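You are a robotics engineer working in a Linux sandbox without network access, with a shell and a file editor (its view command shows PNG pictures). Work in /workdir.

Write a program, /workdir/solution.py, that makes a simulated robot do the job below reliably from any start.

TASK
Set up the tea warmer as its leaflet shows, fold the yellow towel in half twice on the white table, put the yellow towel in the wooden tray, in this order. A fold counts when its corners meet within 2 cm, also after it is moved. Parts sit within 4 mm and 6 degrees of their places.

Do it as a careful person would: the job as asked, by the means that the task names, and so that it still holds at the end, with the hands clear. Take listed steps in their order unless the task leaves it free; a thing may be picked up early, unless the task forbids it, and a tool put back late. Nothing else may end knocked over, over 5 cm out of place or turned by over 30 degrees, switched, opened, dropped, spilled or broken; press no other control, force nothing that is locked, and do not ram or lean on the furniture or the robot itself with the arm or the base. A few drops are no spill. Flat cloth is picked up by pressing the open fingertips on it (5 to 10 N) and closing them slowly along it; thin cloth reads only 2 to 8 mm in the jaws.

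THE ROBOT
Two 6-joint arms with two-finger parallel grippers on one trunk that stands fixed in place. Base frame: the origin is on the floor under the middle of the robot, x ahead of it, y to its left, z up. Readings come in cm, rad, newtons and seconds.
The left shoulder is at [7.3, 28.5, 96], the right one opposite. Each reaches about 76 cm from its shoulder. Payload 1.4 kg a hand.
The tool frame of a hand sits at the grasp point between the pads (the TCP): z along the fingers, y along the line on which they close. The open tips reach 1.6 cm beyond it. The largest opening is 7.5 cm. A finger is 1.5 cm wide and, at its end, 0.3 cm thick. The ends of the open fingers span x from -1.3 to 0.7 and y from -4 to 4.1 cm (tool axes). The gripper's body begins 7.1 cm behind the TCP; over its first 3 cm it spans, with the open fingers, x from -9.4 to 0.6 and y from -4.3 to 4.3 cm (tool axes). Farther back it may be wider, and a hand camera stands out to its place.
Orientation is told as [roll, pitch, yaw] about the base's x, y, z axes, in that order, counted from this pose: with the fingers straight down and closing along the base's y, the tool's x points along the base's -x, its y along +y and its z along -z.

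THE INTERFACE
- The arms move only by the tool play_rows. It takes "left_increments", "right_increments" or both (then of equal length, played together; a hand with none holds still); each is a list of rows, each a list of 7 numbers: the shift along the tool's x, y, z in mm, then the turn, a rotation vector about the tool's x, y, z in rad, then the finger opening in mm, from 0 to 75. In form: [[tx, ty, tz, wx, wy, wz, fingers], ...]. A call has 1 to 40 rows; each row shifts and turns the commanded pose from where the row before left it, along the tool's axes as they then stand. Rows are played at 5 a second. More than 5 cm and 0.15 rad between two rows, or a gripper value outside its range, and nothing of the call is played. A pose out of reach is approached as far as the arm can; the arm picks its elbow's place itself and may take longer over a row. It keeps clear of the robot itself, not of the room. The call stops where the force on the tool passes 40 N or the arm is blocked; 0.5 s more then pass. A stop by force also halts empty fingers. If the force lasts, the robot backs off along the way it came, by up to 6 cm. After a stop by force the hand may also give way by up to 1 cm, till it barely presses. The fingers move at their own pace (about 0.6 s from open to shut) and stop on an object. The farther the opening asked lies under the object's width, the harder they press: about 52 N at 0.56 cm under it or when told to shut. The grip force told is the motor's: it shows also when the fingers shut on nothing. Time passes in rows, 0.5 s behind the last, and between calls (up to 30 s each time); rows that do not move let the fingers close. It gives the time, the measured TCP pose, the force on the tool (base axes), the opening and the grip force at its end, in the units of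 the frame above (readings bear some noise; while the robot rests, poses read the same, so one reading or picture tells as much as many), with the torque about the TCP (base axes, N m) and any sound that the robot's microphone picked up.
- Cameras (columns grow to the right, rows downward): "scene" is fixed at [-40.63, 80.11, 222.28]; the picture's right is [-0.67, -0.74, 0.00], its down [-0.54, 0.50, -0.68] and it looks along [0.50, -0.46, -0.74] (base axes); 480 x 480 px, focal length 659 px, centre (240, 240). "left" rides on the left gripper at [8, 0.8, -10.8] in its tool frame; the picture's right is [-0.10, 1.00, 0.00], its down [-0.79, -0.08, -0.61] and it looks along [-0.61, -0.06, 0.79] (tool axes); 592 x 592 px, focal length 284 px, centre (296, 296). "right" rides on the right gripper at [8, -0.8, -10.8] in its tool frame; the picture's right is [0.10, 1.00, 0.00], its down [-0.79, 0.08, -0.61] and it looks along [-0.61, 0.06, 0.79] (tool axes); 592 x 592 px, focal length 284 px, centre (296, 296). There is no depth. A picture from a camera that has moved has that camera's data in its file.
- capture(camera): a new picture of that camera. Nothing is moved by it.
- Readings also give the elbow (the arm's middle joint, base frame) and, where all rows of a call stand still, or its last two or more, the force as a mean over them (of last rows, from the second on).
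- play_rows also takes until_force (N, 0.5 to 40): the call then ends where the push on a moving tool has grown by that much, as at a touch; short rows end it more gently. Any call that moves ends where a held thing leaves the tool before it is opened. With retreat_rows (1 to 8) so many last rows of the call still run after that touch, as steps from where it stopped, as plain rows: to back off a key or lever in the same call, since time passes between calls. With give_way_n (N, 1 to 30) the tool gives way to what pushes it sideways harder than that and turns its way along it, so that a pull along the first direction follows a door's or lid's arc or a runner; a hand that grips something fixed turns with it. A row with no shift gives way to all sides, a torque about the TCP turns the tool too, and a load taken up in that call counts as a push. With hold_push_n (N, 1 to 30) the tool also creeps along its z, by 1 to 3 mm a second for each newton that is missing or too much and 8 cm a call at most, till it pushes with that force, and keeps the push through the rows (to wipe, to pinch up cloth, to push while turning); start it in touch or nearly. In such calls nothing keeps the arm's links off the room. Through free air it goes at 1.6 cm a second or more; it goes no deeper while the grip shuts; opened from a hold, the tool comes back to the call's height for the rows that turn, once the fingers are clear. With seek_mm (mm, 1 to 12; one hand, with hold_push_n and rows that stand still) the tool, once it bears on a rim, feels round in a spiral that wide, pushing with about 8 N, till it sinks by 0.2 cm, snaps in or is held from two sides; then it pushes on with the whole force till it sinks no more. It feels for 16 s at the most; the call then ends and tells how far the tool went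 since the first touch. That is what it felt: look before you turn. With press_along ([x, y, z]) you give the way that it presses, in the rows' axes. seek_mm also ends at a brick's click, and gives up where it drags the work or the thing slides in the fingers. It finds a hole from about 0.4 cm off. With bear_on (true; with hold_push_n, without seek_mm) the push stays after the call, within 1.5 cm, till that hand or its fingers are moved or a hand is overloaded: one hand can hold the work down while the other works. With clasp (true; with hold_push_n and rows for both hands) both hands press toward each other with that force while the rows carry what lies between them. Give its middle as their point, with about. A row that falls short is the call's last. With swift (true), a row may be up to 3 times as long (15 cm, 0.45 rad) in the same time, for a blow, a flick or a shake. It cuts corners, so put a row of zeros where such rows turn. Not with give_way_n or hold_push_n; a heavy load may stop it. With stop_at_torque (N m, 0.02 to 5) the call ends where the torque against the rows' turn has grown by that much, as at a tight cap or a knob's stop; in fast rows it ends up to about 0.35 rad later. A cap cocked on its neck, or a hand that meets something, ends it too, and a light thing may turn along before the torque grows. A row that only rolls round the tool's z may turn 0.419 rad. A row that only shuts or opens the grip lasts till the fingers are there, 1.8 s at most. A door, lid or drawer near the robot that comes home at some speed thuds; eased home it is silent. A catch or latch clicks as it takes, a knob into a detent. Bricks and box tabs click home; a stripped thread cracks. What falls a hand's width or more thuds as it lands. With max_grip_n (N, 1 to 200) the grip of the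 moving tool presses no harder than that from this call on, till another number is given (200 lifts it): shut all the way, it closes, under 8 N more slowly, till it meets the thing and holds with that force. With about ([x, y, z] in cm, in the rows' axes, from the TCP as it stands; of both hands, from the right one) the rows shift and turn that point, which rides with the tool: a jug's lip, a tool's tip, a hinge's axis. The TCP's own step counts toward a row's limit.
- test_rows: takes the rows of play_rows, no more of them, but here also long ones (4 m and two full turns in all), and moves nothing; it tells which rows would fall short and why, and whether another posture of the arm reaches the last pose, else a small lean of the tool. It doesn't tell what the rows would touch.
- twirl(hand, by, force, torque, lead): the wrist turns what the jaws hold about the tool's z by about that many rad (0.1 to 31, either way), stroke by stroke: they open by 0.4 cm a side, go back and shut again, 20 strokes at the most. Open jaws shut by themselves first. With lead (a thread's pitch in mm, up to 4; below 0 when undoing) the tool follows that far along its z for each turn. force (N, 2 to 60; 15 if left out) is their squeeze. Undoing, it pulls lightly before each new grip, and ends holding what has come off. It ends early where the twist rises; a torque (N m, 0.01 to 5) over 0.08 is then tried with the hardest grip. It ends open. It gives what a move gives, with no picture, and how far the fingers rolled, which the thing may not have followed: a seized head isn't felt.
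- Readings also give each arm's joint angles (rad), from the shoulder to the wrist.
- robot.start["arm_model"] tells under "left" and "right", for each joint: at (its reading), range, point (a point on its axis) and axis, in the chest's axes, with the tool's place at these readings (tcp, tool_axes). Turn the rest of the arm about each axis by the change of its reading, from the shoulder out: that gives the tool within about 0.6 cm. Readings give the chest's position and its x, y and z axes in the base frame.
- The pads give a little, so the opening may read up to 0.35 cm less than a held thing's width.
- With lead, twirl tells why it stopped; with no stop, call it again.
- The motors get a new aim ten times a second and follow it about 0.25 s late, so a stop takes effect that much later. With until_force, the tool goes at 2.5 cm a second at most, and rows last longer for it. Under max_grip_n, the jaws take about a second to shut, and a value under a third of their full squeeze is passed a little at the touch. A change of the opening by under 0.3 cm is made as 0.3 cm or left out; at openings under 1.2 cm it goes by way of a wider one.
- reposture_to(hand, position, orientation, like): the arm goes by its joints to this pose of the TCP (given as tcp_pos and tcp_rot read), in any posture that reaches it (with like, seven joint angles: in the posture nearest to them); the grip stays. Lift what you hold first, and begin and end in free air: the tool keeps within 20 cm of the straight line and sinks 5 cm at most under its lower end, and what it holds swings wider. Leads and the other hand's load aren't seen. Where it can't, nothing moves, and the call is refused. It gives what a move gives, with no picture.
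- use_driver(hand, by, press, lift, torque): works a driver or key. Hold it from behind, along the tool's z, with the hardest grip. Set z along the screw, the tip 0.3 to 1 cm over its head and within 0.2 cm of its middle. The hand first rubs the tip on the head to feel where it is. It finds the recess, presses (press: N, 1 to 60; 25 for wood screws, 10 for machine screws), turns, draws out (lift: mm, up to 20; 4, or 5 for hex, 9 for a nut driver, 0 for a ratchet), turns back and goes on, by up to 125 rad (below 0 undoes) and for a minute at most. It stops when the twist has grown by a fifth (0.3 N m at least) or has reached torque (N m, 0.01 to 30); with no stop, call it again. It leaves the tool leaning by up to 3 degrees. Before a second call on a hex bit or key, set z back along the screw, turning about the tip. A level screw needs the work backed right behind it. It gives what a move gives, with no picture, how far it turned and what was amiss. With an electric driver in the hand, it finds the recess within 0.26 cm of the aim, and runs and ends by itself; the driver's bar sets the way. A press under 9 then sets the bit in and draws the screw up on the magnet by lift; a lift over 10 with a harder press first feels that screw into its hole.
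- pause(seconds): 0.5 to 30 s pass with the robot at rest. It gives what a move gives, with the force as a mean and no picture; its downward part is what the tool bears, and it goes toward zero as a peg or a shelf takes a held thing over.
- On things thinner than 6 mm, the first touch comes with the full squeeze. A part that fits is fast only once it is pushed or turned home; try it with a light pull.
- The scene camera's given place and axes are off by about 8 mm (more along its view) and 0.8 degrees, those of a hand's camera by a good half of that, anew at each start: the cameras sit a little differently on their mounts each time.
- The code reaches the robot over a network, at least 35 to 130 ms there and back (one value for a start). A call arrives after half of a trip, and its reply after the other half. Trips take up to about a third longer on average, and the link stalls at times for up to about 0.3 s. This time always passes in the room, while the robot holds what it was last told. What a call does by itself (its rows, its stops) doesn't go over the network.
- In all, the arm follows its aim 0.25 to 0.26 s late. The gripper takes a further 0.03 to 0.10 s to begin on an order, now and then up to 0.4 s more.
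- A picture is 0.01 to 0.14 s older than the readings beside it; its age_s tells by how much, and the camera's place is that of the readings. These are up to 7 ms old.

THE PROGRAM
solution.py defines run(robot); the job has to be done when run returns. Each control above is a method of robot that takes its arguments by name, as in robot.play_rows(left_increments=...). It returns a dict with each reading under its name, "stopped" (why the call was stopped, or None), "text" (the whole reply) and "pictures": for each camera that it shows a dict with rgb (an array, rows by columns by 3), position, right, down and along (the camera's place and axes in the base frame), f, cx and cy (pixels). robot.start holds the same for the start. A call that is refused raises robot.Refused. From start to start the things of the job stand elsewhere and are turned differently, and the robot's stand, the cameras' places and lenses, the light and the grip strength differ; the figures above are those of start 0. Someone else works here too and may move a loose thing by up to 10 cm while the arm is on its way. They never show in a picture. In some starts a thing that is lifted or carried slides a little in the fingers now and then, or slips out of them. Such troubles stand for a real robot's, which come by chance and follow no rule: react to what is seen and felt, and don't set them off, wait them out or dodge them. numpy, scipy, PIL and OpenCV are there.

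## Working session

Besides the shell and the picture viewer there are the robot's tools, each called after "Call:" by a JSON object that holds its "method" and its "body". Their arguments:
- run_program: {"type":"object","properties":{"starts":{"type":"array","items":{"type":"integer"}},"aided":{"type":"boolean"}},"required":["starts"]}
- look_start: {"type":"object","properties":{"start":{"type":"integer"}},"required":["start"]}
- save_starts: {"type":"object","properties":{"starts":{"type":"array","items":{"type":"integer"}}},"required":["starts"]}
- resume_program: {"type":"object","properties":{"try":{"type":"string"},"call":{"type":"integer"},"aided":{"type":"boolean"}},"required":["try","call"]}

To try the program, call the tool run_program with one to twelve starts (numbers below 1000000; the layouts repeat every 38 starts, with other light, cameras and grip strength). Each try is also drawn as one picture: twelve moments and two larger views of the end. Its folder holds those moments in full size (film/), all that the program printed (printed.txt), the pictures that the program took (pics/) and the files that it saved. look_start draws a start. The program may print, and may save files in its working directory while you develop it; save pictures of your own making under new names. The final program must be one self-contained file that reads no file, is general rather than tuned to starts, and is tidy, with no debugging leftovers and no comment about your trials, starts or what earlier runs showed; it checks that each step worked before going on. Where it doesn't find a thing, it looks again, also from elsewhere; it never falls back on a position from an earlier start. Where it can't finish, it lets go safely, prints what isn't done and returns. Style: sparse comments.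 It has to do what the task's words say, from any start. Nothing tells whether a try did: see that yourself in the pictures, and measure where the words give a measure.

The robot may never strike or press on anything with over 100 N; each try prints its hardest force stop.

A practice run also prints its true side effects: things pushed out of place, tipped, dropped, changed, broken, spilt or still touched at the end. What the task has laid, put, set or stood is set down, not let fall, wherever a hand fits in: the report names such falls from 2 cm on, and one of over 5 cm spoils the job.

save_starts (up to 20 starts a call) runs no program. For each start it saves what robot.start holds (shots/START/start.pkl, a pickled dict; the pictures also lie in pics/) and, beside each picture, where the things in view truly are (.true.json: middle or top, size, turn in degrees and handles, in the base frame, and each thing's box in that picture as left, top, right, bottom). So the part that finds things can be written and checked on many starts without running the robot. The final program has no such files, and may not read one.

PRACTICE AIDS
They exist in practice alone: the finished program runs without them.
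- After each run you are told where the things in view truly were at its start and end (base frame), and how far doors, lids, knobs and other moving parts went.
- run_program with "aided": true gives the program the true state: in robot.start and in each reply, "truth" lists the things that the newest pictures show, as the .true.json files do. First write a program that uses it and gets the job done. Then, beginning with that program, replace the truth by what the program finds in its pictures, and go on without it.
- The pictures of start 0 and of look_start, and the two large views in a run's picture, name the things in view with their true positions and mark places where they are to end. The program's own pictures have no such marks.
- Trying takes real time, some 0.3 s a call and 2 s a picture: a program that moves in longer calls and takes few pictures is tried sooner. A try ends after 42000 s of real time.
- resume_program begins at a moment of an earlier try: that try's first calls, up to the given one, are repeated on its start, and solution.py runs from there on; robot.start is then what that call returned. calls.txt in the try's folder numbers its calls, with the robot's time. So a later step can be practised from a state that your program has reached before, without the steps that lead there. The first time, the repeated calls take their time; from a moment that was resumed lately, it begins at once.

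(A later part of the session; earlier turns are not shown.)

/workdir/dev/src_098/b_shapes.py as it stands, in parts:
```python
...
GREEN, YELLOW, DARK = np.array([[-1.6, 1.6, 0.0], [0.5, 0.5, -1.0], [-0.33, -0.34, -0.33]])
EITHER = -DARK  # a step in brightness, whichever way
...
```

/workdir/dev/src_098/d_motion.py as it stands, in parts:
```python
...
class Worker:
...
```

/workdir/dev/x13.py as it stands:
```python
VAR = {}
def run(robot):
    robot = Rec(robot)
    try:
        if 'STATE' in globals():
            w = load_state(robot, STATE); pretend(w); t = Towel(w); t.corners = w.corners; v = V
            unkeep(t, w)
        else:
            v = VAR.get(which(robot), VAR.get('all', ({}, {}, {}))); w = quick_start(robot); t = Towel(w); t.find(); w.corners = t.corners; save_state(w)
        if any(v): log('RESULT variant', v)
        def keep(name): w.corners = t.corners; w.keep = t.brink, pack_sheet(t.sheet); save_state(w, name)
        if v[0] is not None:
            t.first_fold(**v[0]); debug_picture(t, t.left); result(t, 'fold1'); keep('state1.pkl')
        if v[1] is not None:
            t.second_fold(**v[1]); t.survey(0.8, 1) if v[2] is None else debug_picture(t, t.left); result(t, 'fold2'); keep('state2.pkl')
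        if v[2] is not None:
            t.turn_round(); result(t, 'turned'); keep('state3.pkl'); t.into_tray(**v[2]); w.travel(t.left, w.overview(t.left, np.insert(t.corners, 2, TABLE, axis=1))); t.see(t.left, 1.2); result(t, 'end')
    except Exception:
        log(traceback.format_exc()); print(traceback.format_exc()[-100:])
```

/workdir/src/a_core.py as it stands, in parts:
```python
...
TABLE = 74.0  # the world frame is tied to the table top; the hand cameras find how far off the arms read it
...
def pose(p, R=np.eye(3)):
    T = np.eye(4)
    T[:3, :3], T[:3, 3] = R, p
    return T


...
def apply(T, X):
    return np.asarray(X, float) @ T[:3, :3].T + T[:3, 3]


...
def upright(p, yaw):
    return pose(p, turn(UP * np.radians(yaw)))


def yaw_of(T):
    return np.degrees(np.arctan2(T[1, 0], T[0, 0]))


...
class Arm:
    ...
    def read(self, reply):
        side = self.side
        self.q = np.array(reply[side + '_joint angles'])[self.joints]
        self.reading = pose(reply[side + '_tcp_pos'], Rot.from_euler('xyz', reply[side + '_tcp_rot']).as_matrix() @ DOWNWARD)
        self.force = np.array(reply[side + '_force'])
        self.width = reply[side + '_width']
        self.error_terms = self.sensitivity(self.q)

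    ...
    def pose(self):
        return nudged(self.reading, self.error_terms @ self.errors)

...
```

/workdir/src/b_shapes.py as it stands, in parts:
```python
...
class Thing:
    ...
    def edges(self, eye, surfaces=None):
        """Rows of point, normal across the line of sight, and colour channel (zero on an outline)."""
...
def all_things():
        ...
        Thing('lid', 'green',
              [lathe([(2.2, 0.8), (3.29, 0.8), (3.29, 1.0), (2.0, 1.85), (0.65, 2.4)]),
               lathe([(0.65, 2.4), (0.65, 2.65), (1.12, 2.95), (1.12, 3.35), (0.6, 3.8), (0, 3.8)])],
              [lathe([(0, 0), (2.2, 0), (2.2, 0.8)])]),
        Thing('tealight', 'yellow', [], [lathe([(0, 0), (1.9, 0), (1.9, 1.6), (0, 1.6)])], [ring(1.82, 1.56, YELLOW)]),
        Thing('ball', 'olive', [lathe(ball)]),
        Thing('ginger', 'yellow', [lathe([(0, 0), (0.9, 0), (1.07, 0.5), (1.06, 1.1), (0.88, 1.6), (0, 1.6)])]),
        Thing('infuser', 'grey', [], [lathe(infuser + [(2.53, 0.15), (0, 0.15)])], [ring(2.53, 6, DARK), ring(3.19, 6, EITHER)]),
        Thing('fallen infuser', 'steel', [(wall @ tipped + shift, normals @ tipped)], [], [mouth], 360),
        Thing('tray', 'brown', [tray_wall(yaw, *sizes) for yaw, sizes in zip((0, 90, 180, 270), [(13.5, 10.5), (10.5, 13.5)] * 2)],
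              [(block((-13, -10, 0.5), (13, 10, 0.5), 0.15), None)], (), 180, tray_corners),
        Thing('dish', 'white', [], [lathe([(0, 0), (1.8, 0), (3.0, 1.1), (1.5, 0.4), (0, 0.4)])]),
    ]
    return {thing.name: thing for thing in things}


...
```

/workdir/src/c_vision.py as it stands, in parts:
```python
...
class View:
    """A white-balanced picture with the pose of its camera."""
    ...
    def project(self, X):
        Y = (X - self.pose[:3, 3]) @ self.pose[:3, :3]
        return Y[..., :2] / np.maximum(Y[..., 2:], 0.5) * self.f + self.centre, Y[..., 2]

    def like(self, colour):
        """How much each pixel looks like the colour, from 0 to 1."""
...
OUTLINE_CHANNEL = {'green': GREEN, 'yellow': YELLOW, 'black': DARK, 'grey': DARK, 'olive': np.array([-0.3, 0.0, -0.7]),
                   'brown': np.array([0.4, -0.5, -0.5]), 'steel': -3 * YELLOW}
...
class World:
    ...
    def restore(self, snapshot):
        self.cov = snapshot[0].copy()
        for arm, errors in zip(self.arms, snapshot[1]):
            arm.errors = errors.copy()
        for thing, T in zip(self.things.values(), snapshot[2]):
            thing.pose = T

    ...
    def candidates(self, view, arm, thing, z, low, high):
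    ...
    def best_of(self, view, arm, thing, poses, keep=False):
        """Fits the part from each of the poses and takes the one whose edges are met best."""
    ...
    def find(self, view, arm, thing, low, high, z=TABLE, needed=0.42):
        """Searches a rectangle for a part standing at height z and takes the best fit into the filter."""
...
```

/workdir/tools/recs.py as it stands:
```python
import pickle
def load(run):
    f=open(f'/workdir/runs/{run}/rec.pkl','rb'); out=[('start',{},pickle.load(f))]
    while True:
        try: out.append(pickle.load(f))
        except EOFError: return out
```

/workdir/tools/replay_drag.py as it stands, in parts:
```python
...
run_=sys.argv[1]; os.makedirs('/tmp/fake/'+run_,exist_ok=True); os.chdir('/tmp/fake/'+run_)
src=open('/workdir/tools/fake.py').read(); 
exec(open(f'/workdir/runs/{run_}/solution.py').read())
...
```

```bash
cd /workdir; cat src/c_vision.py
```

```text
# ---------------------------------------------------------------- pictures

HAND = 15  # label of the fingers in a rendering; parts are numbered from 1
CLEAR_ROWS = 385  # below this row a hand camera sees its own gripper


def ramp(v, low, high):
    return np.clip((v - low) / (high - low), 0, 1)


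class View:
    """A white-balanced picture with the pose of its camera."""

    def __init__(self, picture, white):
        self.rgb = picture['rgb']
        self.f, self.centre = picture['f'], np.array([picture['cx'], picture['cy']])
        self.pose = pose(picture['position'], turn(turn_of(np.c_[picture['right'], picture['down'], picture['along']])))
        image = cv2.GaussianBlur(self.rgb.astype(np.float32), (0, 0), 0.7)
        pixels = image[:CLEAR_ROWS:3, ::3].reshape(-1, 3) + 1
        if white is None:
            white = np.median(image[470:560, 230:370], axis=(0, 1))
        for spread in (0.2, 0.1, 0.06):
            ratio = pixels / white
            level = ratio.mean(1)
            neutral = np.ptp(ratio, axis=1) < spread * level
            neutral &= level > 0.65 * np.percentile(level, 90)
            if neutral.sum() > 300:
                white = np.median(pixels[neutral], axis=0)
        self.white = white
        self.image = image / white.astype(np.float32)
        self.likeness, self.lost = {}, []

    def project(self, X):
        Y = (X - self.pose[:3, 3]) @ self.pose[:3, :3]
        return Y[..., :2] / np.maximum(Y[..., 2:], 0.5) * self.f + self.centre, Y[..., 2]

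    def like(self, colour):
        """How much each pixel looks like the colour, from 0 to 1."""
        if not self.likeness:
            r, g, b = cv2.split(cv2.GaussianBlur(self.image, (0, 0), 1.0))
            level = (r + g + b) / 3
            green, yellow = (g - r) / (level + 0.1), ((r + g) / 2 - b) / (level + 0.1)
            neutral = ramp(green, 0.18, 0.08) * ramp(yellow, 0.25, 0.12)
            ground = cv2.blur(cv2.dilate(cv2.medianBlur(level, 5), np.ones((15, 15))), (15, 15))
            self.likeness = {
                'green': ramp(green, 0.08, 0.2) * ramp(yellow - green, 0.25, 0.1),
                'yellow': ramp(yellow, 0.12, 0.3) * ramp(green, 0.05, -0.02),
                'olive': ramp(yellow, 0.15, 0.3) * ramp(green, -0.06, 0.0) * ramp(yellow - green, 0.05, 0.2) * ramp(level, 0.7, 0.55),
                'brown': ramp(-green, 0.2, 0.35) * ramp(level, 0.75, 0.6),
                'table': ramp(np.hypot(green, yellow), 0.11, 0.07) * ramp(level, 0.25, 0.4),
                'black': ramp(level, 0.6, 0.4) * neutral,
                'steel': ramp(-yellow, 0.0, 0.05) * ramp(level, 0.2, 0.35) * ramp(-yellow, 0.25, 0.15),
                'grey': ramp(level / ground, 0.92, 0.72) * neutral * ramp(level, 0.15, 0.3),
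            }
        return self.likeness[colour]


def lookup(image, pixels, outside=0):
    """Nearest values of a half-size or full-size map of the picture."""
    at = np.floor(pixels * (image.shape[1] / 592)).astype(int)
    inside = (at >= 0).all(-1) & (at[..., 0] < image.shape[1]) & (at[..., 1] < image.shape[0])
    return np.where(inside, image[at[..., 1] * inside, at[..., 0] * inside], outside)


def render(view, clouds):
    """Half-size depth and label maps of labelled point clouds."""
    key = np.full((CLEAR_ROWS // 2, 296), 1e7, np.float32)
    for label, cloud in clouds:
        u, depth = view.project(cloud)
        keep = (depth > 2) & (u >= 0).all(1) & (u[:, 0] < 592) & (u[:, 1] < CLEAR_ROWS - 1)
        u = (u[keep] / 2).astype(int)
        np.minimum.at(key.ravel(), u[:, 1] * 296 + u[:, 0], (np.round(depth[keep] * 50) * 16 + label).astype(np.float32))
    key = cv2.erode(key, np.ones((3, 3))).astype(int)
    return key // 16 / 50, key % 16


def edge_offsets(image, pixels, normals, channels, reach):
    """Where along each normal its channel drops most sharply, and by how much."""
    s = np.arange(-np.ceil(reach.max()) - 2, np.ceil(reach.max()) + 2.1, 0.5)
    at = (pixels[:, None] + s[:, None] * normals[:, None] - 0.5).astype(np.float32)
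    values = cv2.remap(image, at[..., 0], at[..., 1], cv2.INTER_LINEAR, borderMode=cv2.BORDER_REPLICATE)
    values = (values * channels[:, None]).sum(2)
    drop, s = values[:, :-4] - values[:, 4:], s[2:-2]
    drop = np.where((channels > 0).all(1, keepdims=True), abs(drop), drop)
    near = s / reach[:, None]
    i, j = np.arange(len(drop)), (drop * np.exp(-0.5 * near ** 2) * (abs(near) <= 1)).argmax(1)
    for _ in range(3):
        j = np.clip(j, 1, len(s) - 2)
        j = np.clip(j + (drop[i, j + 1] > drop[i, j]) - (drop[i, j - 1] > drop[i, j]), 1, len(s) - 2)
    a, b, c = drop[i, j - 1], drop[i, j], drop[i, j + 1]
    return s[j] + 0.5 * np.clip(0.5 * (a - c) / np.minimum(a - 2 * b + c, -1e-6), -1, 1), b


def image_normals(view, X, N):
    """Pixels, unit normals in the picture, and pixels per cm of shift, for edge points X with normals N."""
    u, depth = view.project(X)
    n = (N @ view.pose[:3, :3])[:, :2]
    return u, unit(n), N * (view.f / np.maximum(depth, 0.5) / np.maximum(norm(n, axis=1), 1e-3))[:, None]


def camera_mount(view, reading, opening):
    """The camera's pose in the frame of the fingers, fitted to their outline in a picture of the empty hand."""
    sides = []
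    for s in (1, -1):
        corners = (FINGER_OUTLINE + [0, opening / 2, 0]) * [1, s, 1]
        for a, b, n in zip(corners, corners[1:], (12, 12, 2, 4, 22)):
            sides += [np.r_[a + (b - a) * t, (b - a) * s] for t in 0.05 + 0.9 * (np.arange(n) + 0.5) / n]
    X, tangents = np.split(np.array(sides), 2, axis=1)
    nominal, prior, fits = inv(reading) @ view.pose, np.repeat([0.35, 0.005], 3) ** -2.0, []
    images = np.log(view.image + 0.25), view.image * 1.6
    for shift in product((0, -0.45, 0.45), (0, -0.5, 0.5), (0, -0.8, 0.8)):
        view.pose = nominal @ pose(shift)
        for reach in (24, 18, 14, 10, 6, 4, 3, 2, 2)[2 * any(shift):]:
            N = unit(np.cross(tangents, X - view.pose[:3, 3]))
            u, n, a = image_normals(view, X, N * np.sign(N[0, 1]))
            e, strength = edge_offsets(images[reach <= 4], u, n, np.tile(DARK, (len(X), 1)), np.full(len(X), reach))
            w = (strength > 0.1) / (1 + (e / max(0.5, reach / 2.5)) ** 2) ** 2 / 0.09
            J = -np.c_[a, np.cross(X - view.pose[:3, 3], a)]
            step = np.linalg.solve(J.T @ (J * w[:, None]) + np.diag(prior), J.T @ (w * e) + prior * gap(view.pose, nominal))
            view.pose = nudged(view.pose, step)
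        fits.append((view.pose, np.mean((abs(e) < 0.8) & (strength > 0.1))))
        if fits[-1][1] > 0.85:
            break
    return max(fits, key=lambda fit: fit[1])


# ---------------------------------------------------------------- what is where

OUTLINE_CHANNEL = {'green': GREEN, 'yellow': YELLOW, 'black': DARK, 'grey': DARK, 'olive': np.array([-0.3, 0.0, -0.7]),
                   'brown': np.array([0.4, -0.5, -0.5]), 'steel': -3 * YELLOW}
ON_TABLE = (0.5, 0.5, 0.02, 0.002, 0.002, 0.04)


class World:
    """One Kalman filter over the arms' errors and the parts' poses, fed by edges in the hand cameras' pictures."""

    def __init__(self, arms):
        self.arms = arms
        self.things = all_things()
        self.slots, size = {}, 0
        for item, n in [(arm, len(Arm.SPREAD)) for arm in arms] + [(thing, 6) for thing in self.things.values()]:
            self.slots[item], size = slice(size, size + n), size + n
        self.cov = np.eye(size)
        for arm in arms:
            self.forget(arm, Arm.SPREAD)

    def forget(self, item, spread):
        slot = self.slots[item]
        self.cov[slot], self.cov[:, slot] = 0, 0
        self.cov[slot, slot] = np.diag(np.square(spread))

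    def loosen(self, thing, amount):
        """Allows for a shift on its base, or for a slide and a swing between the fingers."""
        if thing.holder is None:
            ways = np.diag([1, 1, 0, 0, 0, 0.1 * bool(thing.symmetry)])
        else:
            ways = np.diag([1, 0.2, 1, 0.04, 0.14, 0.04]) * ([1, 1, 1, 0, 0, 0] if thing.name == 'ball' else 1)
            ways[4, :3] = np.cross(ways[4, 3:], thing.pose[:3, 3])
        self.cov[self.slots[thing], self.slots[thing]] += ways.T @ ways * amount ** 2

    def arm_moved(self, arm, before):
        local = slice(self.slots[arm].stop - 6, self.slots[arm].stop)
        keep = arm.persistence(before)
        arm.errors[-6:] *= keep
        self.cov[local] *= keep
        self.cov[:, local] *= keep
        self.cov[local, local] += np.diag((1 - keep ** 2) * Arm.SPREAD[-6:] ** 2)

    def doubt(self, arm):
        """Allows for the hand lying much farther from its reading than the model tells."""
        local = slice(self.slots[arm].stop - 6, self.slots[arm].stop)
        self.cov[local, local] += np.diag((5 * Arm.SPREAD[-6:]) ** 2)

    def put(self, thing, T, spread, arm):
        """Takes in a part where that arm sees it, so that it shares the arm's errors."""
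        thing.pose, thing.holder = T, None
        self.forget(thing, spread)
        ray, link, first = T[:3, 3] - apply(arm.pose, arm.mount[:3, 3]), np.eye(len(self.cov)), self.slots[thing].start
        a = np.c_[np.eye(2), -ray[:2] / ray[2]]
        link[first:first + 2, self.slots[arm]] = np.c_[a, np.cross(T[:3, 3] - arm.pose[:3, 3], a)] @ arm.error_terms
        link[first + 5, self.slots[arm]] = arm.error_terms[5]
        self.cov = link @ self.cov @ link.T

    def hold(self, thing, arm):
        thing.pose, thing.holder = inv(arm.pose) @ thing.pose, arm
        self.forget(thing, (0.03, 0.1, 0.03, 0.005, 0.005, 0.005))

    def known(self):
        return [thing for thing in self.things.values() if thing.pose is not None]

    def trusted(self, view, *also):
        return [thing for thing in self.known() if thing in also or thing not in view.lost]

    def clearance(self, poses, opening, skip=(), held=None, fingers=COARSE_FINGER):
        """For each pose of a hand, how far it and what it holds stay from the parts."""
        clouds = [both_fingers(fingers, opening), HAND_BODY] + ([apply(held.pose, held.tree.data[::5])] if held else [])
        slack = np.concatenate([np.full(len(cloud), s) for cloud, s in zip(clouds, (0.1, 0.6, 0.2))])
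        T = np.array(poses)
        X = np.vstack(clouds) @ T[:, :3, :3].transpose(0, 2, 1) + T[:, None, :3, 3]
        room = np.where(slack > 0.5, X[..., 2] - TABLE - 1, 3.0)
        for thing in self.known():
            if thing.holder is None and thing not in skip:
                Y = apply(inv(thing.pose), X)
                near = (Y[..., 2] < thing.height + 3) & (norm(Y[..., :2], axis=2) < thing.radius + 3)
                distance = thing.tree.query(Y[near], distance_upper_bound=3.6)[0]
                room[near] = np.minimum(room[near], distance - np.broadcast_to(slack, near.shape)[near])
        return room.min(1)

    def snapshot(self):
        return self.cov.copy(), [arm.errors.copy() for arm in self.arms], [thing.pose for thing in self.things.values()]

    def restore(self, snapshot):
        self.cov = snapshot[0].copy()
        for arm, errors in zip(self.arms, snapshot[1]):
            arm.errors = errors.copy()
        for thing, T in zip(self.things.values(), snapshot[2]):
            thing.pose = T

    def correct(self, x):
        for arm in self.arms:
            arm.errors = arm.errors + x[self.slots[arm]]
        for thing in self.known():
            thing.pose = nudged(thing.pose, x[self.slots[thing]])

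    def rendering(self, view, arm, things):
        view.pose = arm.pose @ arm.mount
        labels = list(self.things.values())
        clouds = [(labels.index(thing) + 1, apply(thing.place, thing.cloud)) for thing in things]
        return render(view, clouds + [(HAND, apply(arm.pose, both_fingers(FINGER, arm.width)))])

    def visible_edges(self, view, arm, things):
        depths, labels = self.rendering(view, arm, [thing for thing in self.known() if not thing.covered])
        colours = np.array(['table'] + [thing.colour for thing in self.things.values()] + ['hand'] * HAND)
        near_hand = cv2.dilate((labels == HAND).astype(np.uint8), np.ones((3, 3)))
        found = {}
        for thing in things:
            T = thing.place
            E = thing.edges(apply(inv(T), view.pose[:3, 3]))
            X = apply(T, E[:, :3])
            u, n, _ = image_normals(view, X, E[:, 3:6] @ T[:3, :3].T)
            depth = view.project(X)[1]
            outline = ~E[:, 6:].any(1)
            behind, within = colours[lookup(labels, u + 6 * n)], lookup(labels, u - 2 * n)
            ok = (u > 5).all(1) & (u[:, 0] < 587) & (depth > 3) & (lookup(near_hand, u, 1) == 0)
            ok &= (within == list(self.things).index(thing.name) + 1) & (lookup(depths, u) > depth - np.where(outline, 3.0, 1.0))
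            ok &= ~outline | ((behind != thing.colour) & (behind != 'hand') & (lookup(depths, u + 6 * n) > depth - 0.5))
            E[outline, 6:] = OUTLINE_CHANNEL.get(thing.colour, 0)
            if thing.colour in ('black', 'grey'):
                E[outline & (behind == 'green'), 6:] = -GREEN
            if ok.sum() >= 12:
                first = np.unique(np.c_[u[ok] // 4, outline[ok]], axis=0, return_index=True)[1]
                found[thing] = E[ok][first]
        return found

    def jacobian(self, arm, thing, X, a):
        """How the filter's terms move the part's points X along a, as seen from the hand."""
        J = np.zeros((len(X), len(self.cov)))
        J[:, self.slots[thing]] = np.c_[a, np.cross(X - thing.place[:3, 3], a)]
        if thing.holder is arm:
            J[:, self.slots[thing]] = J[:, self.slots[thing]] @ np.kron(np.eye(2), arm.pose[:3, :3])
        else:
            J[:, self.slots[arm]] = -np.c_[a, np.cross(X - arm.pose[:3, 3], a)] @ arm.error_terms
        return J

    def rough_step(self, view, arm, things):
        """Tries out the three main ways in which the filter's errors can shift the picture."""
        rows, flows = [], []
        for thing, E in self.visible_edges(view, arm, things).items():
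            E = E[::1 + len(E) // 30]
            X = apply(thing.place, E[:, :3])
            u, n, _ = image_normals(view, X, E[:, 3:6] @ thing.place[:3, :3].T)
            slopes = np.stack([view.project(X + d)[0] - u for d in 0.01 * np.eye(3)], 2) * 100
            rows.append(np.c_[u, n, E[:, 6:]])
            flows.append(self.jacobian(arm, thing, X.repeat(2, 0), slopes.reshape(-1, 3)))
        if not rows:
            return np.zeros(len(self.cov))
        (u, n, channels), root = np.split(np.vstack(rows), [2, 4], axis=1), np.linalg.cholesky(self.cov)
        shifts, sizes, ways = np.linalg.svd(np.vstack(flows) @ root, full_matrices=False)
        counts = np.minimum(sizes[:3] / np.sqrt(len(u)) * 1.6, (18, 12, 4)).astype(int)
        tries = np.stack(np.meshgrid(*(np.arange(-k, k + 1) * 4 / (k + 0.5) for k in counts)), -1).reshape(-1, 3)
        at = u + (tries * sizes[:3] @ shifts[:, :3].T).reshape(len(tries), -1, 2)
        inner, outer = (cv2.remap(view.image, (at + s * n).astype(np.float32), None, cv2.INTER_NEAREST,
                                  borderMode=cv2.BORDER_REPLICATE) for s in (-3, 3))
        drop = ((inner - outer) * channels).sum(2)
        scores = ramp(np.where((channels > 0).all(1), abs(drop), drop), 0.03, 0.2).mean(1) - 0.012 * (tries ** 2).sum(1)
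        return root @ (tries[scores.argmax()] @ ways[:3])

    def fit(self, view, arm, things, rough=False):
        """Updates the filter from one picture. Gives, for each part in view, the share of its edges that were met."""
        prior = np.linalg.inv(self.cov)
        x = self.rough_step(view, arm, things) if rough else np.zeros(len(self.cov))
        self.correct(x)
        for stage, widest in enumerate((12, 9, 7, 5, 4, 3, 2, 2) if rough else (28, 18, 11, 7, 4, 3, 2, 2)):
            view.pose = arm.pose @ arm.mount
            if stage in (0, 2, 4):
                edges = self.visible_edges(view, arm, things)
            info, pull, met = prior.copy(), -prior @ x, {}
            for thing, E in edges.items():
                T = thing.place
                X = apply(T, E[:, :3])
                u, n, a = image_normals(view, X, E[:, 3:6] @ T[:3, :3].T)
                J = self.jacobian(arm, thing, X, a)
                reach = np.clip(3 * np.sqrt(((J @ self.cov) * J).sum(1)) + 2, 2, widest)
                e, strength = edge_offsets(view.image, u, n, E[:, 6:], reach)
                noise = np.hypot(0.35, 0.025 * norm(a, axis=1))
                w = ramp(strength, 0.025, 0.1) / (1 + (e / np.maximum(1.3 * noise, reach / 3)) ** 2) ** 2
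                w *= min(1, 40 / len(E)) / noise ** 2
                info += J.T @ (J * w[:, None])
                pull += J.T @ (w * e)
                met[thing] = np.mean((strength > 0.04) & (abs(e) < 0.6 + 1.5 * noise))
            step = np.linalg.solve(info, pull)
            x += step
            self.correct(step)
        self.cov = np.linalg.inv(info)
        self.cov = (self.cov + self.cov.T) / 2
        for thing in self.known():  # what the linear model misses in a large correction
            self.loosen(thing, 0.3 * norm(x[self.slots[thing]][:2]))
        view.pose = arm.pose @ arm.mount
        view.edges = edges
        return met

    def match(self, view, thing, E, origins, free):
        """Colour contrast across the edges E for each origin, scaled down where they are hidden."""
        steps = (-0.9, 0.5) if thing.colour in ('green', 'brown', 'steel') and len(origins) > 1 else (-0.3, 0.3)
        inner, outer = (view.project(origins[:, None] + E[:, :3] + s * E[:, 3:6])[0] for s in steps)
        seen = lookup(free, inner) & lookup(free, outer)
        like = view.like(thing.colour)
        contrast = ((lookup(like, inner) - lookup(like, outer)) * seen).sum(1)
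        score = contrast / np.maximum(seen.sum(1), 0.75 * len(E))
        if thing.colour == 'yellow':
            halo = view.project(origins[:, None] + around(17) * (thing.radius + 1.3) + UP)[0]
            seen = lookup(free, halo)
            score *= ramp((lookup(view.like('table'), halo) * seen).sum(1) / np.maximum(seen.sum(1), 1), 0.35, 0.65)
        return score

    def candidates(self, view, arm, thing, z, low, high):
        others = [other for other in self.known() if other is not thing and other.name != 'dish']
        free = self.rendering(view, arm, others)[1] == 0
        grid = np.stack(np.meshgrid(*[np.arange(-3.8, 4, 0.4)] * 2, [0.0]), -1).reshape(-1, 3)
        tiles = np.stack(np.meshgrid(*(np.arange(a + 4, b + 3.9, 8) for a, b in zip(low, high)), [z]), -1).reshape(-1, 3)
        origins, scores = [tiles[:1]], [0]
        for tile in tiles[(abs(view.project(tiles)[0] - [296, 190]) < [380, 270]).all(1)]:
            E = thing.edges(view.pose[:3, 3] - tile, 1 if thing.symmetry in (90, 360) else None)
            E = E[~E[:, 6:].any(1)] if thing.outlined else E[~(E[:, 6:] > 0).all(1)]
            E = E[outermost(E, view.pose[:3, 3] - tile)] if thing.colour != 'black' else E
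            origins.append(tile + grid)
            scores.append(self.match(view, thing, E[::max(1, len(E) // 45)], origins[-1], free))
        origins, scores = np.vstack(origins), np.hstack(scores) * 1.0
        scores *= ((origins[:, :2] > low) & (origins[:, :2] < high)).all(1)
        for _ in range(3):
            best = scores.argmax()
            if scores[best] < 0.45:
                return
            yield origins[best], scores[best]
            scores[norm(origins - origins[best], axis=1) < 3] = 0

    def scan_yaw(self, view, arm, thing):
        """Turns a part about its axis to where its notches, arms or handle show best."""
        free = self.rendering(view, arm, [])[1] == 0
        origin = thing.place[:3, 3]
        if thing.name == 'warmer':
            u = view.project(origin + around(721)[:-1, None] * np.linspace(5.72, 6.0, 4)[:, None] + 5 * UP)[0]
            at = (u - 0.5).astype(np.float32)
            rim = np.log(cv2.remap(view.image, at[..., 0], at[..., 1], cv2.INTER_LINEAR).mean(1) + 0.05)
            seen = ndimage.minimum_filter1d(lookup(free, u).all(1), 21, mode='wrap')
            odd = ramp(norm(rim - ndimage.median_filter(rim, (61, 1), mode='wrap'), axis=1), 0.05, 0.25) * seen
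            window = 1.5 * (abs(np.arange(-30, 31)) <= 10) - 0.5
            scores = ndimage.convolve1d(odd, window / 42, mode='wrap').reshape(4, -1).sum(0)
            yaws = np.arange(180) / 2
        else:
            yaws, scores = np.arange(0, thing.symmetry, thing.symmetry / 90), []
            for yaw in yaws:
                R = turn(UP * np.radians(yaw))
                E = thing.edges((view.pose[:3, 3] - origin) @ R)
                E = E[norm(E[:, :2], axis=1) > (2.6 if thing.name == 'grate' else 6.0)][::3]
                scores.append(self.match(view, thing, np.c_[E[:, :3] @ R.T, E[:, 3:6] @ R.T], origin[None], free)[0])
        return yaws[np.argmax(scores)]

    def best_of(self, view, arm, thing, poses, keep=False):
        """Fits the part from each of the poses and takes the one whose edges are met best."""
        before, fits = self.snapshot(), []
        for T in ([None] if keep else []) + poses:
            self.restore(before)
            if T is not None:
                self.put(thing, T, ON_TABLE, arm)
            share = self.fit(view, arm, self.trusted(view, thing)).get(thing, 0)
            fits.append(((share - 0.7) * len(view.edges.get(thing, ())) + 8 * (T is None), share, self.snapshot()))
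        _, share, state = max(fits, key=lambda fit: fit[0])
        self.restore(state)
        return share

    def turns(self, view, arm, thing):
        """The ways in which the part may be turned."""
        yaw = self.scan_yaw(view, arm, thing) if thing.colour in ('green', 'black') else 0.0
        return [upright(thing.pose[:3, 3], yaw + more) for more in range(0, thing.symmetry, 30 if thing.colour == 'steel' else 180)]

    def find(self, view, arm, thing, low, high, z=TABLE, needed=0.42):
        """Searches a rectangle for a part standing at height z and takes the best fit into the filter."""
        thing.pose, thing.holder = None, None
        before, best = self.snapshot(), (needed, None)
        for origin, score in list(self.candidates(view, arm, thing, z, low, high)):
            if score < best[0]:
                break
            self.restore(before)
            poses = [pose(origin)]
            if thing.symmetry:
                self.put(thing, poses[0], ON_TABLE, arm)
                if thing.colour == 'green':
                    self.fit(view, arm, self.trusted(view, thing))
                poses = self.turns(view, arm, thing)
                self.restore(before)
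            share = self.best_of(view, arm, thing, poses)
            log('     cand', thing.name, origin, round(score, 2), round(share, 2))
            if share ** 2 * score > best[0]:
                best = share ** 2 * score, self.snapshot()
        self.restore(best[1] or before)
        return best[1] is not None


def outermost(E, eye):
    """Which edges lie on the hull of the whole figure."""
    rays = E[:, :3] - eye
    rays = rays[:, :2] / rays[:, 2:]
    sides = ConvexHull(rays).equations
    return (rays @ sides[:, :2].T + sides[:, 2]).max(1) > -0.15 / eye[2]
```

```bash
cd /workdir; cat src/d_motion.py src/h_run.py; cat tools/fake.py tools/build.sh; cat dev/x20.py
```

```text
# ---------------------------------------------------------------- moving and looking

class Worker:
    def __init__(self, robot):
        self.robot = robot
        self.left, self.right = self.arms = [Arm(robot.start, side) for side in ('left', 'right')]
        self.world = World(self.arms)
        self.things = self.world.things

    def play(self, rows, **options):
        reply = self.robot.play_rows(**{arm.side + '_increments': r for arm, r in rows.items()}, **options)
        for arm in self.arms:
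            before = arm.q
            arm.read(reply)
            if arm in rows:
                self.world.arm_moved(arm, before)
        stopped = reply['stopped'] or ('short' if len(rows) > 1 and 'out of reach' in reply['text'] else None)
        if any(arm.held and (arm.width < 0.7 * arm.held or 'left the tool' in (stopped or '')) for arm in self.arms):
            raise Slipped
        return stopped

    def follow(self, paths, speed=4.0, **options):
        """Moves each arm through its list of poses, all in step. Gives the reason if the move was stopped."""
        paths = {arm: arm.commands(path) for arm, path in paths.items()}
        lengths = [[max(norm(g[:3]) / speed, norm(g[3:]) / min(0.12, 0.05 * speed)) for g in map(gap, [arm.reading] + path, path)]
                   for arm, path in paths.items()]
        counts = np.max(lengths, axis=0).astype(int) + 1
        rows = {arm: rows_between(arm.reading, path, [arm.opening] * len(path), counts) for arm, path in paths.items()}
        for first in range(0, counts.sum(), 40):
            stopped = self.play({arm: r[first:first + 40] for arm, r in rows.items()}, **options)
            if stopped:
                return stopped
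        return None

    def reaches(self, arm, T):
        rows = rows_between(arm.reading, arm.commands([raised(T, 3), raised(T, -0.3)]), [arm.opening] * 2, [1, 1])
        return 'row 2' not in self.robot.test_rows(**{arm.side + '_increments': rows})['text']

    def move(self, arm, T, speed=2.0, **options):
        return self.follow({arm: [T]}, speed, **options)

    def settle(self, arm, T, across=0.15, height=0.15, tries=4):
        """Trims the tool onto T. The last stretch always leads down, so that the joints' friction acts the same way."""
        for _ in range(tries):
            miss = gap(arm.pose, T)
            if norm(miss[:2]) < across and abs(miss[2]) < height and norm(miss[3:]) < 0.015:
                return
            bob = miss[2] > -0.5 and (miss[2] > height or norm(miss[:2]) > 0.25)
            self.follow({arm: [raised(T, 0.9), T] if bob else [T]}, 0.6)

    def lift(self, arm, height, speed=1.5):
        self.move(arm, arm.within_reach([raised(arm.pose, height)])[0], speed)

    def jaws(self, arm, *openings, **options):
        arm.opening, arm.held, arm.thing = openings[-1], None, None
        return self.play({arm: [[0, 0, 0, 0, 0, 0, float(10 * w)] for w in openings]}, **options)

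    def travel(self, arm, T):
        """Goes up, across and down to T, no higher than needed to pass the parts."""
        start, opening, held = arm.pose, max(arm.opening, arm.width), arm.thing
        for height in max(start[2, 3], T[2, 3]) + np.arange(0, 24, 1.5):
            over = [raised(start, height - start[2, 3]), raised(T, height - T[2, 3])]
            across = arm.within_reach(over[:1] + between(*over))
            if self.world.clearance(across, opening, held=held).min() > (2.4 if arm.load else 1.7):
                break
        path = across[:1] * 2 + across[2:-1:2] + across[-1:] * 2 + [T]
        self.follow({arm: path}, 2.5 if held else 4.9)
        log('   travel', arm.side, T[:3, 3], round(hand_yaw(T)), 'height', round(height, 1), 'miss', gap(arm.pose, T)[:3])

    def picture(self, arm):
        view = View(self.robot.capture(camera=arm.side)['pictures'][arm.side], arm.white)
        arm.white = view.white
        view.pose = arm.pose @ arm.mount
        return view

    def calibrate(self, arm):
        """Finds where the camera sits by the open fingers' outline, against other backgrounds if need be."""
        fits = []
        for yaw in (None, 0, -30, 30):
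            if yaw is not None:
                self.park(arm, yaw)
            view = View(self.robot.capture(camera=arm.side)['pictures'][arm.side], None)
            fits.append(camera_mount(view, arm.reading, arm.width))
            log('   mount', arm.side, fits[-1][0][:3, 3], fits[-1][1])
            if fits[-1][1] > 0.85:
                break
        arm.mount, arm.white = max(fits, key=lambda fit: fit[1])[0], view.white

    def look(self, arm, *watched):
        """Fits all known parts in a new picture. Watched parts may have shifted a little."""
        world, view = self.world, self.picture(arm)
        for thing in watched:
            world.loosen(thing, 0.12 * (not thing.fixed))
        before = world.snapshot()
        met = world.fit(view, arm, world.known(), rough=True)
        if sum(met[thing] < 0.45 and len(E) > 20 for thing, E in view.edges.items()) > 1:
            log('     doubt', {t.name: round(m, 2) for t, m in met.items()})
            world.restore(before)
            world.doubt(arm)
            before = world.snapshot()
            met = world.fit(view, arm, world.known(), rough=True)
        view.edges_before = view.edges  # dev
        view.sizes = {thing: len(E) for thing, E in view.edges.items()}
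        view.lost = [thing for thing in met if met[thing] < (0.6 if thing in watched else 0.45)]
        if view.lost:
            world.restore(before)
            for thing in sorted(view.lost, key=view.sizes.get, reverse=True):
                if view.sizes[thing] < 20 or thing.fixed:
                    continue
                world.loosen(thing, 0.8)
                share = world.fit(view, arm, world.trusted(view, thing), True).get(thing, 0)
                log('     wide', thing.name, round(met[thing], 2), round(share, 2))
                if share > 0.65:
                    view.lost.remove(thing)
                    found = thing.pose
                world.restore(before)
                if thing not in view.lost:
                    thing.pose = found
                    world.loosen(thing, 0.8)
                    before = world.snapshot()
            view.lost = [thing for thing in view.lost if met[thing] < 0.45]
            met = world.fit(view, arm, world.trusted(view))
        view.met = met
        debug_look(self, arm, view)
        return view

    def easiest(self, arm, poses, cost):
        cost = np.array(cost) + 1000 * (arm.room(poses) < 0.05) + 500 * (arm.body_room(poses) < 0.8)
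        order = np.argsort(cost)[:30]
        cost[order] += 300 * (self.world.clearance([poses[i] for i in order], 7.5) < 1.5)
        return poses[order[cost[order].argmin()]]

    def viewpoint(self, arm, target, distance=24.0, yaw=0.0, slant=5):
        """A pose from which the hand's camera sees the target clear of the fingers."""
        ahead = apply(arm.mount, distance * unit(np.array([0.0, -0.5, 1.0])))
        choices = [(y, lean) for y in range(-75, 76, 15) for lean in range(-10, 46, 5)]
        poses = [aim(target - aim(0, y, lean)[:3, :3] @ ahead, y, lean) for y, lean in choices]
        return self.easiest(arm, poses, [abs(y - yaw) / 4 + abs(lean - slant) for y, lean in choices])

    def overview(self, arm, points, yaw=0.0):
        """A pose from which the hand's camera sees all the points clear of the shut fingers, closely and steeply."""
        poses, cost = [], []
        for y, lean, distance, row in product(range(-60, 31, 15), range(0, 41, 10), range(22, 50, 4), (-0.5, -0.4, -0.3)):
            R = aim(0, y, lean)[:3, :3]
            T = pose(points.mean(0) - R @ apply(arm.mount, distance * unit(np.array([0.0, row, 1.0]))), R)
            X = apply(inv(T @ arm.mount), points)
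            u, v = X[:, :2].T / X[:, 2]
            if T[2, 3] > TABLE + 8 and (T @ arm.mount)[0, 3] > 17:
                poses.append(T)
                outside = max(abs(u).max() - 0.9, -0.92 - v.min(), (v - 0.6 * abs(u)).max() + 0.17)
                cost.append(abs(y - yaw) / 4 + abs(lean - 10) / 4 + distance / 2 + (outside > 0) * (50 + 100 * outside))
        return self.easiest(arm, poses, cost)

    def park(self, arm, yaw=0):
        self.travel(arm, aim((27, arm.sign * 40, 99), yaw * arm.sign, 10))

    def withdraw(self):
        """Sets down whatever is still held, and takes the hands away."""
        for arm in self.arms:
            if arm.opening == 0 and arm.width > 0.12:
                arm.held = None
                self.move(arm, raised(arm.pose, TABLE + 2 - arm.pose[2, 3]), 0.5, until_force=7)
                self.jaws(arm, *[min(7.5, arm.width + 1.5)] * 2)
            if arm.pose[2, 3] < TABLE + 20:
                self.lift(arm, 6)
        for arm in self.arms:
            self.park(arm)


# ---------------------------------------------------------------- the job

def run(robot):
    worker = Worker(robot)
    tea, towel = TeaWarmer(worker), Towel(worker)
    steps = [('set up the tea warmer', tea.set_up), ('fold the towel in half', towel.first_fold),
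             ('fold it in half again', towel.second_fold), ('put the towel in the tray', towel.into_tray),
             ('make sure that the tea warmer still stands', tea.check)]
    try:
        for arm in worker.arms:
            worker.calibrate(arm)
        worker.park(worker.left)
        while steps:
            steps[0][1]()
            debug_step(worker, tea, towel, len(steps))
            steps.pop(0)
    except Exception as trouble:
        log(traceback.format_exc())
        print('Stopped: %s. Not done: %s.' % (trouble, '; '.join(name for name, _ in steps)))
    worker.withdraw()
"""Offline replay of a recorded try through the code in src (exec this; then Fake(run))."""
import sys,glob,os,cv2,numpy as np,pickle
sys.path.insert(0,'/workdir/tools')
from recs import load
os.makedirs('/tmp/fake',exist_ok=True); os.chdir('/tmp/fake')
for _f in sorted(glob.glob('/workdir/src/*.py'))+['/workdir/dev/rec.py','/workdir/dev/lab.py','/workdir/dev/x13.py']: exec(compile(open(_f).read(),_f,'exec'))
class End(BaseException): pass
class Fake:
    class Refused(Exception): pass
    def __init__(s,run,upto=10**9):
        s.rec=load(run); s.start=s.rec[0][2]; s.i=0; s.upto=upto
        files=sorted(glob.glob(f'/workdir/runs/{run}/pics/*.png')); caps=[i for i,r in enumerate(s.rec) if r[0]=='capture']; s.files=dict(zip(caps,files[-len(caps):]))
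    def __getattr__(s,name):
        def call(**k):
            s.i+=1
            if s.i>min(s.upto,len(s.rec)-1) or s.rec[s.i][0]!=name: raise End((s.i,name))
            r=s.rec[s.i][2]
            if name=='capture': r['pictures'][k['camera']]['rgb']=cv2.imread(s.files[s.i])[...,::-1].copy()
            return r
        return call
#!/bin/sh
cd /workdir; x=$1; shift; cat src/*.py dev/rec.py dev/lab.py dev/$x.py > solution.py; for l in "$@"; do echo "$l" >> solution.py; done; python -m py_compile solution.py
_run = run
def run(robot):
    _run(Rec(robot))
```

```bash
cd /workdir; cat > /tmp/tf.py <<'EOF'
exec(open('/workdir/tools/fake.py').read())
import pickle,time
start,shots=pickle.load(open('/workdir/dev/fall64.pkl','rb'))
class R: pass
r=R(); r.start=start
w=Worker(r); world=w.world; arm=w.right
ims=[]
for call,rgb,f,centre,white,snap,d in shots:
    arm.__dict__.update(d)
    if snap[0].shape!=world.cov.shape: print('shape',snap[0].shape,world.cov.shape)
    world.restore(snap)
    v=View(dict(rgb=rgb,f=f,cx=centre[0],cy=centre[1],position=[0,0,0],right=[1,0,0],down=[0,1,0],along=[0,0,1]),white)
    v.pose=arm.pose@arm.mount
    th=world.things['fallen infuser']
    t=time.time()
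    c=list(world.candidates(v,arm,th,TABLE,(18,-78),(72,14)))
    ok=world.find(v,arm,th,(18,-78),(72,14))
    print(call,[(np.round(o[:2],1).tolist(),round(s,2)) for o,s in c],ok, None if not ok else (np.round(th.pose[:3,3],2),round(yaw_of(th.pose),1)),'%.1fs'%(time.time()-t), np.round(v.project(np.array([59,-56.2,77.]))[0]))
EOF
python /tmp/tf.py; grep -n "def _overlay" -A16 dev/lab.py
```

```text
150 [([60.2, -57.4], np.float64(0.47))] False None 1.6s [159. 267.]
152 [([32.2, -65.4], np.float64(0.81)), ([32.2, -61.4], np.float64(0.47))] False None 2.6s [231. 354.]
154 [] False None 0.6s [ -8. 276.]
156 [([60.6, -57.8], np.float64(0.45))] False None 1.4s [261. 229.]
158 [([32.2, -67.4], np.float64(0.68)), ([32.2, -63.4], np.float64(0.53))] False None 2.5s [370. 345.]
160 [] False None 0.4s [-172.   67.]
162 [] False None 0.8s [112. 385.]
164 [] False None 0.5s [-396.  114.]
166 [([59.8, -56.2], np.float64(0.48)), ([56.6, -56.6], np.float64(0.45))] False None 1.8s [408. 217.]
168 [] False None 0.3s [-2281. -1058.]
170 [([60.6, -58.2], np.float64(0.49))] False None 1.5s [152. 285.]
172 [([32.2, -65.0], np.float64(0.75)), ([32.2, -61.0], np.float64(0.51))] False None 2.6s [227. 373.]
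174 [] False None 0.6s [-43. 297.]
176 [([60.6, -57.8], np.float64(0.49))] False None 1.5s [259. 256.]
178 [([32.2, -67.4], np.float64(0.82)), ([32.2, -61.8], np.float64(0.5)), ([32.2, -58.6], np.float64(0.46))] False None 3.6s [376. 367.]
180 [] False None 0.4s [-212.   92.]
182 [] False None 0.7s [ 99. 404.]
184 [] False None 0.4s [-473.  144.]
186 [([60.2, -57.0], np.float64(0.47))] False None 1.1s [409. 239.]
188 [] False None 0.3s [-3737. -1526.]
```

```bash
cd /workdir; grep -n "_overlay" -A14 dev/rec.py dev/lab.py | cut -c1-220 | head -50; cat >> /tmp/tf.py <<'EOF'
    if call in (150,156,166,152):
        u=v.project(np.array([59,-56.2,77.]) if call!=152 else np.array([32.2,-65.4,77.]))[0].astype(int)
        x0,y0=max(0,u[0]-70),max(0,u[1]-70)
        a=rgb[y0:y0+140,x0:x0+140]; b=(v.like('steel')[y0:y0+140,x0:x0+140]*255).astype(np.uint8)
        ims.append(np.vstack([cv2.resize(a,(350,350),interpolation=cv2.INTER_CUBIC),cv2.resize(np.dstack([b]*3),(350,350))]))
cv2.imwrite('/workdir/view/m.png',np.hstack(ims)[...,::-1])
EOF
python /tmp/tf.py >/dev/null
```

```text
dev/rec.py:33:def _overlay(view):
dev/rec.py-34-    im = view.rgb[:400].copy()
dev/rec.py-35-    for th, E in view.edges_before.items():
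dev/rec.py-36-        if th.pose is None: continue
dev/rec.py-37-        T = th.place; u, n, a = image_normals(view, apply(T, E[:, :3]), E[:, 3:6] @ T[:3, :3].T)
dev/rec.py-38-        e, b = edge_offsets(view.image, u, n, E[:, 6:], np.full(len(E), 3.)); ok = (b > .04) & (abs(e) < .6 + 1.5 * np.hypot(.35, .025 * norm(a, axis=1)))
dev/rec.py-39-        for q, k in zip(u, ok): cv2.circle(im, (int(q[0]), int(q[1])), 1, (0, 0, 255) if k else (255, 0, 0), -1)
dev/rec.py-40-    return im
dev/rec.py-41-def debug_look(worker, arm, view):
dev/rec.py-42-    log('     met', ' '.join(f'{t.name[:5]}:{m:.2f}/{len(view.edges.get(t, []))}' for t, m in view.met.items()), 'lost' if view.lost else '', [t.name for t in view.lost] or '')
dev/rec.py:43:    cv2.imwrite(f'ov_{worker.robot.n:03d}.jpg', _overlay(view)[..., ::-1], [1, 88])
dev/rec.py-44-def log_truth(robot, worker):
dev/rec.py-45-    T = {_NAMES[n]: t for n, t in robot.truth.items() if n in _NAMES}
dev/rec.py-46-    if 'warmer' in T:
dev/rec.py-47-        w = np.array(T['warmer']['centre']); out = []
dev/rec.py-48-        for n, z in dict(tealight=-1.1, grate=2.3, teapot=7.3, ginger=4.2, infuser=8.9, ball=7.6, lid=13.0).items():
dev/rec.py-49-            if n in T:
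dev/rec.py-50-                d = np.array(T[n]['centre']) - w - [0, 0, z] - (.18 * heading(T[n]['yaw']) if n == 'teapot' else 0)
dev/rec.py-51-                if norm(d[:2]) < 5: out.append(f"{n[:5]}:{d[0]:.1f},{d[1]:.1f},{d[2]:.1f}" + (f" y{wrap(T[n]['yaw'] - T['warmer']['yaw'], 90):.0f}" if n in ('grate', 'teapot') else '') + (f" t{T[n]['tilt']}
dev/rec.py-52-        log('TRUTH', ' | '.join(out))
dev/rec.py-53-def save_state(worker, name='state.pkl'):
dev/rec.py-54-    keys = ('errors', 'mount', 'white', 'opening', 'held')
dev/rec.py-55-    pickle.dump(dict(n=worker.robot.n, start={k: v for k, v in worker.robot.start.items() if k != 'pictures'}, cov=worker.world.cov, corners=getattr(worker, 'corners', None), keep=getattr(worker, 'keep', No
dev/rec.py-56-    log('STATE', name, 'call', worker.robot.n)
dev/rec.py-57-def load_state(robot, path):
```

View /workdir/view/m.png

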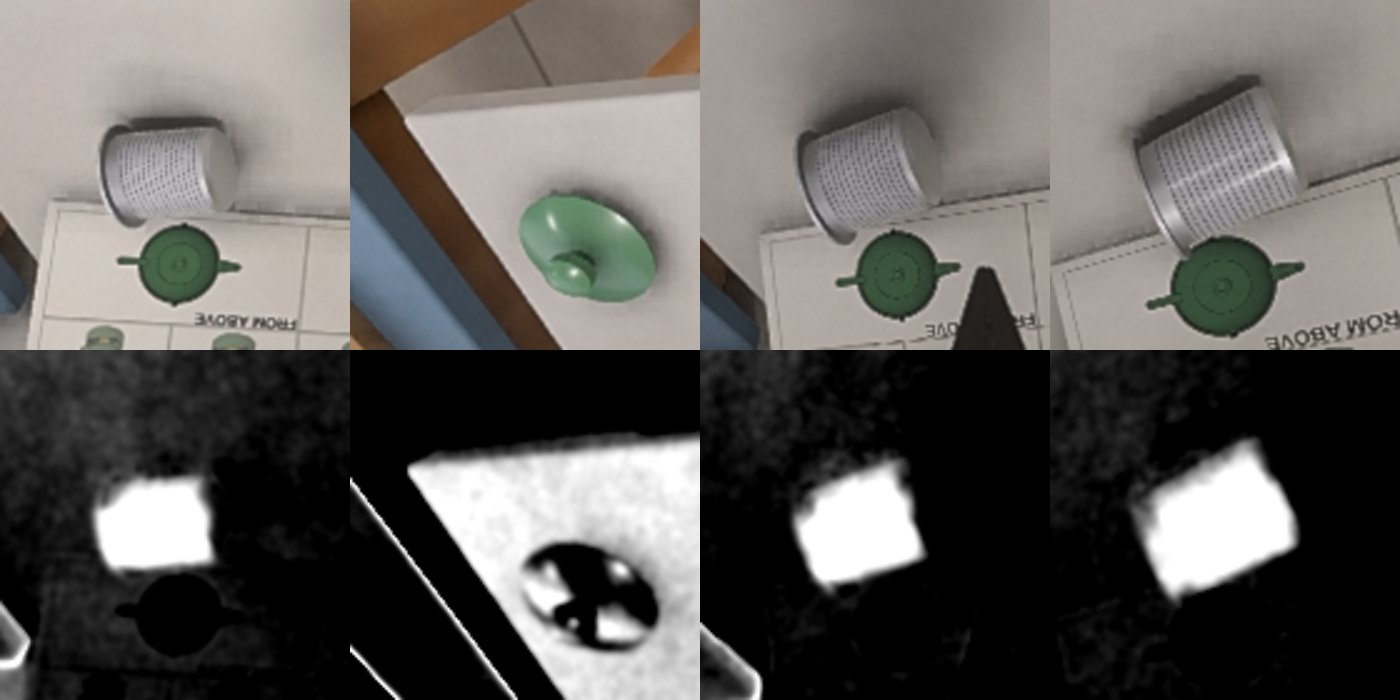

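```bash
cd /workdir; grep -H "SLIPPED" runs/*/dev.txt | cut -c1-140; ls -d runs/* | wc -l; for r in $(seq -w 060 101); do n=$(ls -d runs/${r}_* 2>/dev/null | wc -l); m=$(grep -l "== step lid" runs/${r}_*/dev.txt 2>/dev/null | wc -l); [ $m -gt 0 ] && echo -n "$r:$m/$n "; done
```

```text
runs/017_start21/dev.txt:   SLIPPED teapot
runs/092_start25/dev.txt:   SLIPPED ginger
runs/093_start54/dev.txt:   SLIPPED infuser [  0.96 -12.14  -6.26   0.     0.3 ]
runs/093_start54/dev.txt:   SLIPPED infuser [  0.28 -11.53  -6.58   0.     0.67]
runs/093_start54/dev.txt:   SLIPPED lid [-15.77 -28.41  -2.36   0.     0.73]
runs/093_start54/dev.txt:   SLIPPED lid [-15.91 -28.92  -4.18   0.     0.69]
runs/093_start61/dev.txt:   SLIPPED infuser [ -1.55 -10.82  -6.73   0.     0.26]
runs/096_start55/dev.txt:   SLIPPED lid [-15.43 -28.89   1.72   0.     0.9 ]
runs/096_start56/dev.txt:   SLIPPED grate [-15.71 -13.27   4.69   1.98   0.06]
runs/096_start60/dev.txt:   SLIPPED teapot [ -0.45 -21.15   5.8  -39.49   4.61]
runs/096_start60/dev.txt:   SLIPPED ginger [-2.82 -0.73 10.94  0.    0.3 ]
runs/096_start71/dev.txt:   SLIPPED ginger [-15.29 -18.62   6.79   0.     0.35]
runs/097_start64/dev.txt:   SLIPPED infuser [  1.87 -11.84   8.65   0.     8.7 ]
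runs/097_start75/dev.txt:   SLIPPED grate [-12.69 -10.46   4.77   1.49   0.44]
runs/097_start75/dev.txt:   SLIPPED grate [-15.75 -12.45   4.37   2.48   0.24]
247
092:11/12 093:11/12 096:12/12 097:11/12 098:12/12 
```

```bash
cd /workdir; cat > /tmp/tf2.py <<'EOF'
exec(open('/workdir/tools/fake.py').read())
import pickle,time
start,shots=pickle.load(open('/workdir/dev/fall64.pkl','rb'))
class R: pass
r=R(); r.start=start
w=Worker(r); world=w.world; arm=w.right
ims=[]
for name,ch in (('blue',-3*YELLOW),('either',EITHER)):
  OUTLINE_CHANNEL['steel']=ch
  row=[]
  for call,rgb,f,centre,white,snap,d in shots:
    if call not in (150,156,166,176,186): continue
    arm.__dict__.update(d)
    v=View(dict(rgb=rgb,f=f,cx=centre[0],cy=centre[1],position=[0,0,0],right=[1,0,0],down=[0,1,0],along=[0,0,1]),white)
    th=world.things['fallen infuser']; out=[]
    for yaw in range(0,360,30):
        world.restore(snap); v.pose=arm.pose@arm.mount
        s=world.best_of(v,arm,th,[upright((59.5,-56.5,TABLE),yaw)])
        out.append(f'{yaw_of(th.pose):.0f}:{s:.2f}/{len(v.edges.get(th,()))}')
        if yaw==90:
            T=th.place; E=v.edges[th]; u=v.project(apply(T,E[:,:3]))[0]
            c=v.project(np.array([59,-56.2,77.]))[0].astype(int)-55
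            im=cv2.resize(rgb[c[1]:c[1]+110,c[0]:c[0]+110],(330,330),interpolation=cv2.INTER_CUBIC)
            for q in (u-c)*3: cv2.circle(im,(int(q[0]),int(q[1])),1,(255,0,0),-1)
            row.append(im)
    print(name,call,' '.join(out))
  ims.append(np.hstack(row[:4]))
cv2.imwrite('/workdir/view/m.png',np.vstack(ims)[...,::-1])
EOF
python /tmp/tf2.py
```

```text
blue 150 -3:0.37/57 31:0.21/61 61:0.28/58 90:0.29/69 117:0.33/78 146:0.21/78 176:0.28/80 -144:0.28/76 -116:0.31/51 -87:0.59/56 -65:0.37/63 -30:0.18/62
blue 156 0:0.33/66 32:0.26/66 61:0.24/49 90:0.19/75 119:0.17/90 146:0.25/93 177:0.22/85 -147:0.14/85 -113:0.22/58 -87:0.57/67 -67:0.40/70 -31:0.15/68
blue 166 -2:0.11/79 30:0.07/84 60:0.17/65 91:0.23/64 113:0.23/93 152:0.15/109 -178:0.25/107 -155:0.24/109 -114:0.19/81 -83:0.57/68 -69:0.41/69 -29:0.13/78
blue 176 -3:0.26/65 31:0.14/64 62:0.15/71 91:0.23/80 116:0.21/86 146:0.19/97 175:0.33/92 -147:0.24/90 -117:0.26/54 -88:0.52/69 -67:0.40/70 -30:0.15/62
blue 186 -3:0.14/79 30:0.10/86 61:0.15/65 93:0.29/62 117:0.27/101 151:0.12/112 -175:0.30/114 -158:0.19/113 -115:0.18/93 -83:0.63/75 -75:0.53/74 -28:0.16/83
either 150 -2:0.43/61 29:0.30/63 63:0.26/46 91:0.45/74 119:0.40/80 142:0.35/81 180:0.37/83 -148:0.32/78 -113:0.50/50 -84:0.69/59 -70:0.44/63 -34:0.36/64
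either 156 4:0.33/66 27:0.25/71 69:0.30/64 90:0.36/77 117:0.40/91 152:0.30/86 177:0.29/92 -148:0.32/87 -113:0.47/60 -86:0.58/64 -70:0.49/73 -32:0.42/66
either 166 4:0.40/81 29:0.34/83 58:0.35/77 92:0.34/82 113:0.43/101 151:0.28/104 176:0.43/105 -155:0.44/104 -114:0.27/88 -84:0.71/79 -77:0.71/69 -25:0.28/75
either 176 1:0.33/66 22:0.27/70 65:0.23/70 93:0.36/83 115:0.40/88 145:0.31/88 176:0.33/89 -147:0.37/90 -109:0.42/52 -87:0.53/66 -72:0.49/77 -33:0.28/64
either 186 6:0.36/78 24:0.31/84 61:0.21/78 90:0.37/73 113:0.36/110 152:0.27/114 180:0.33/109 -158:0.35/114 -114:0.32/94 -84:0.73/73 -78:0.73/66 -25:0.32/81
```

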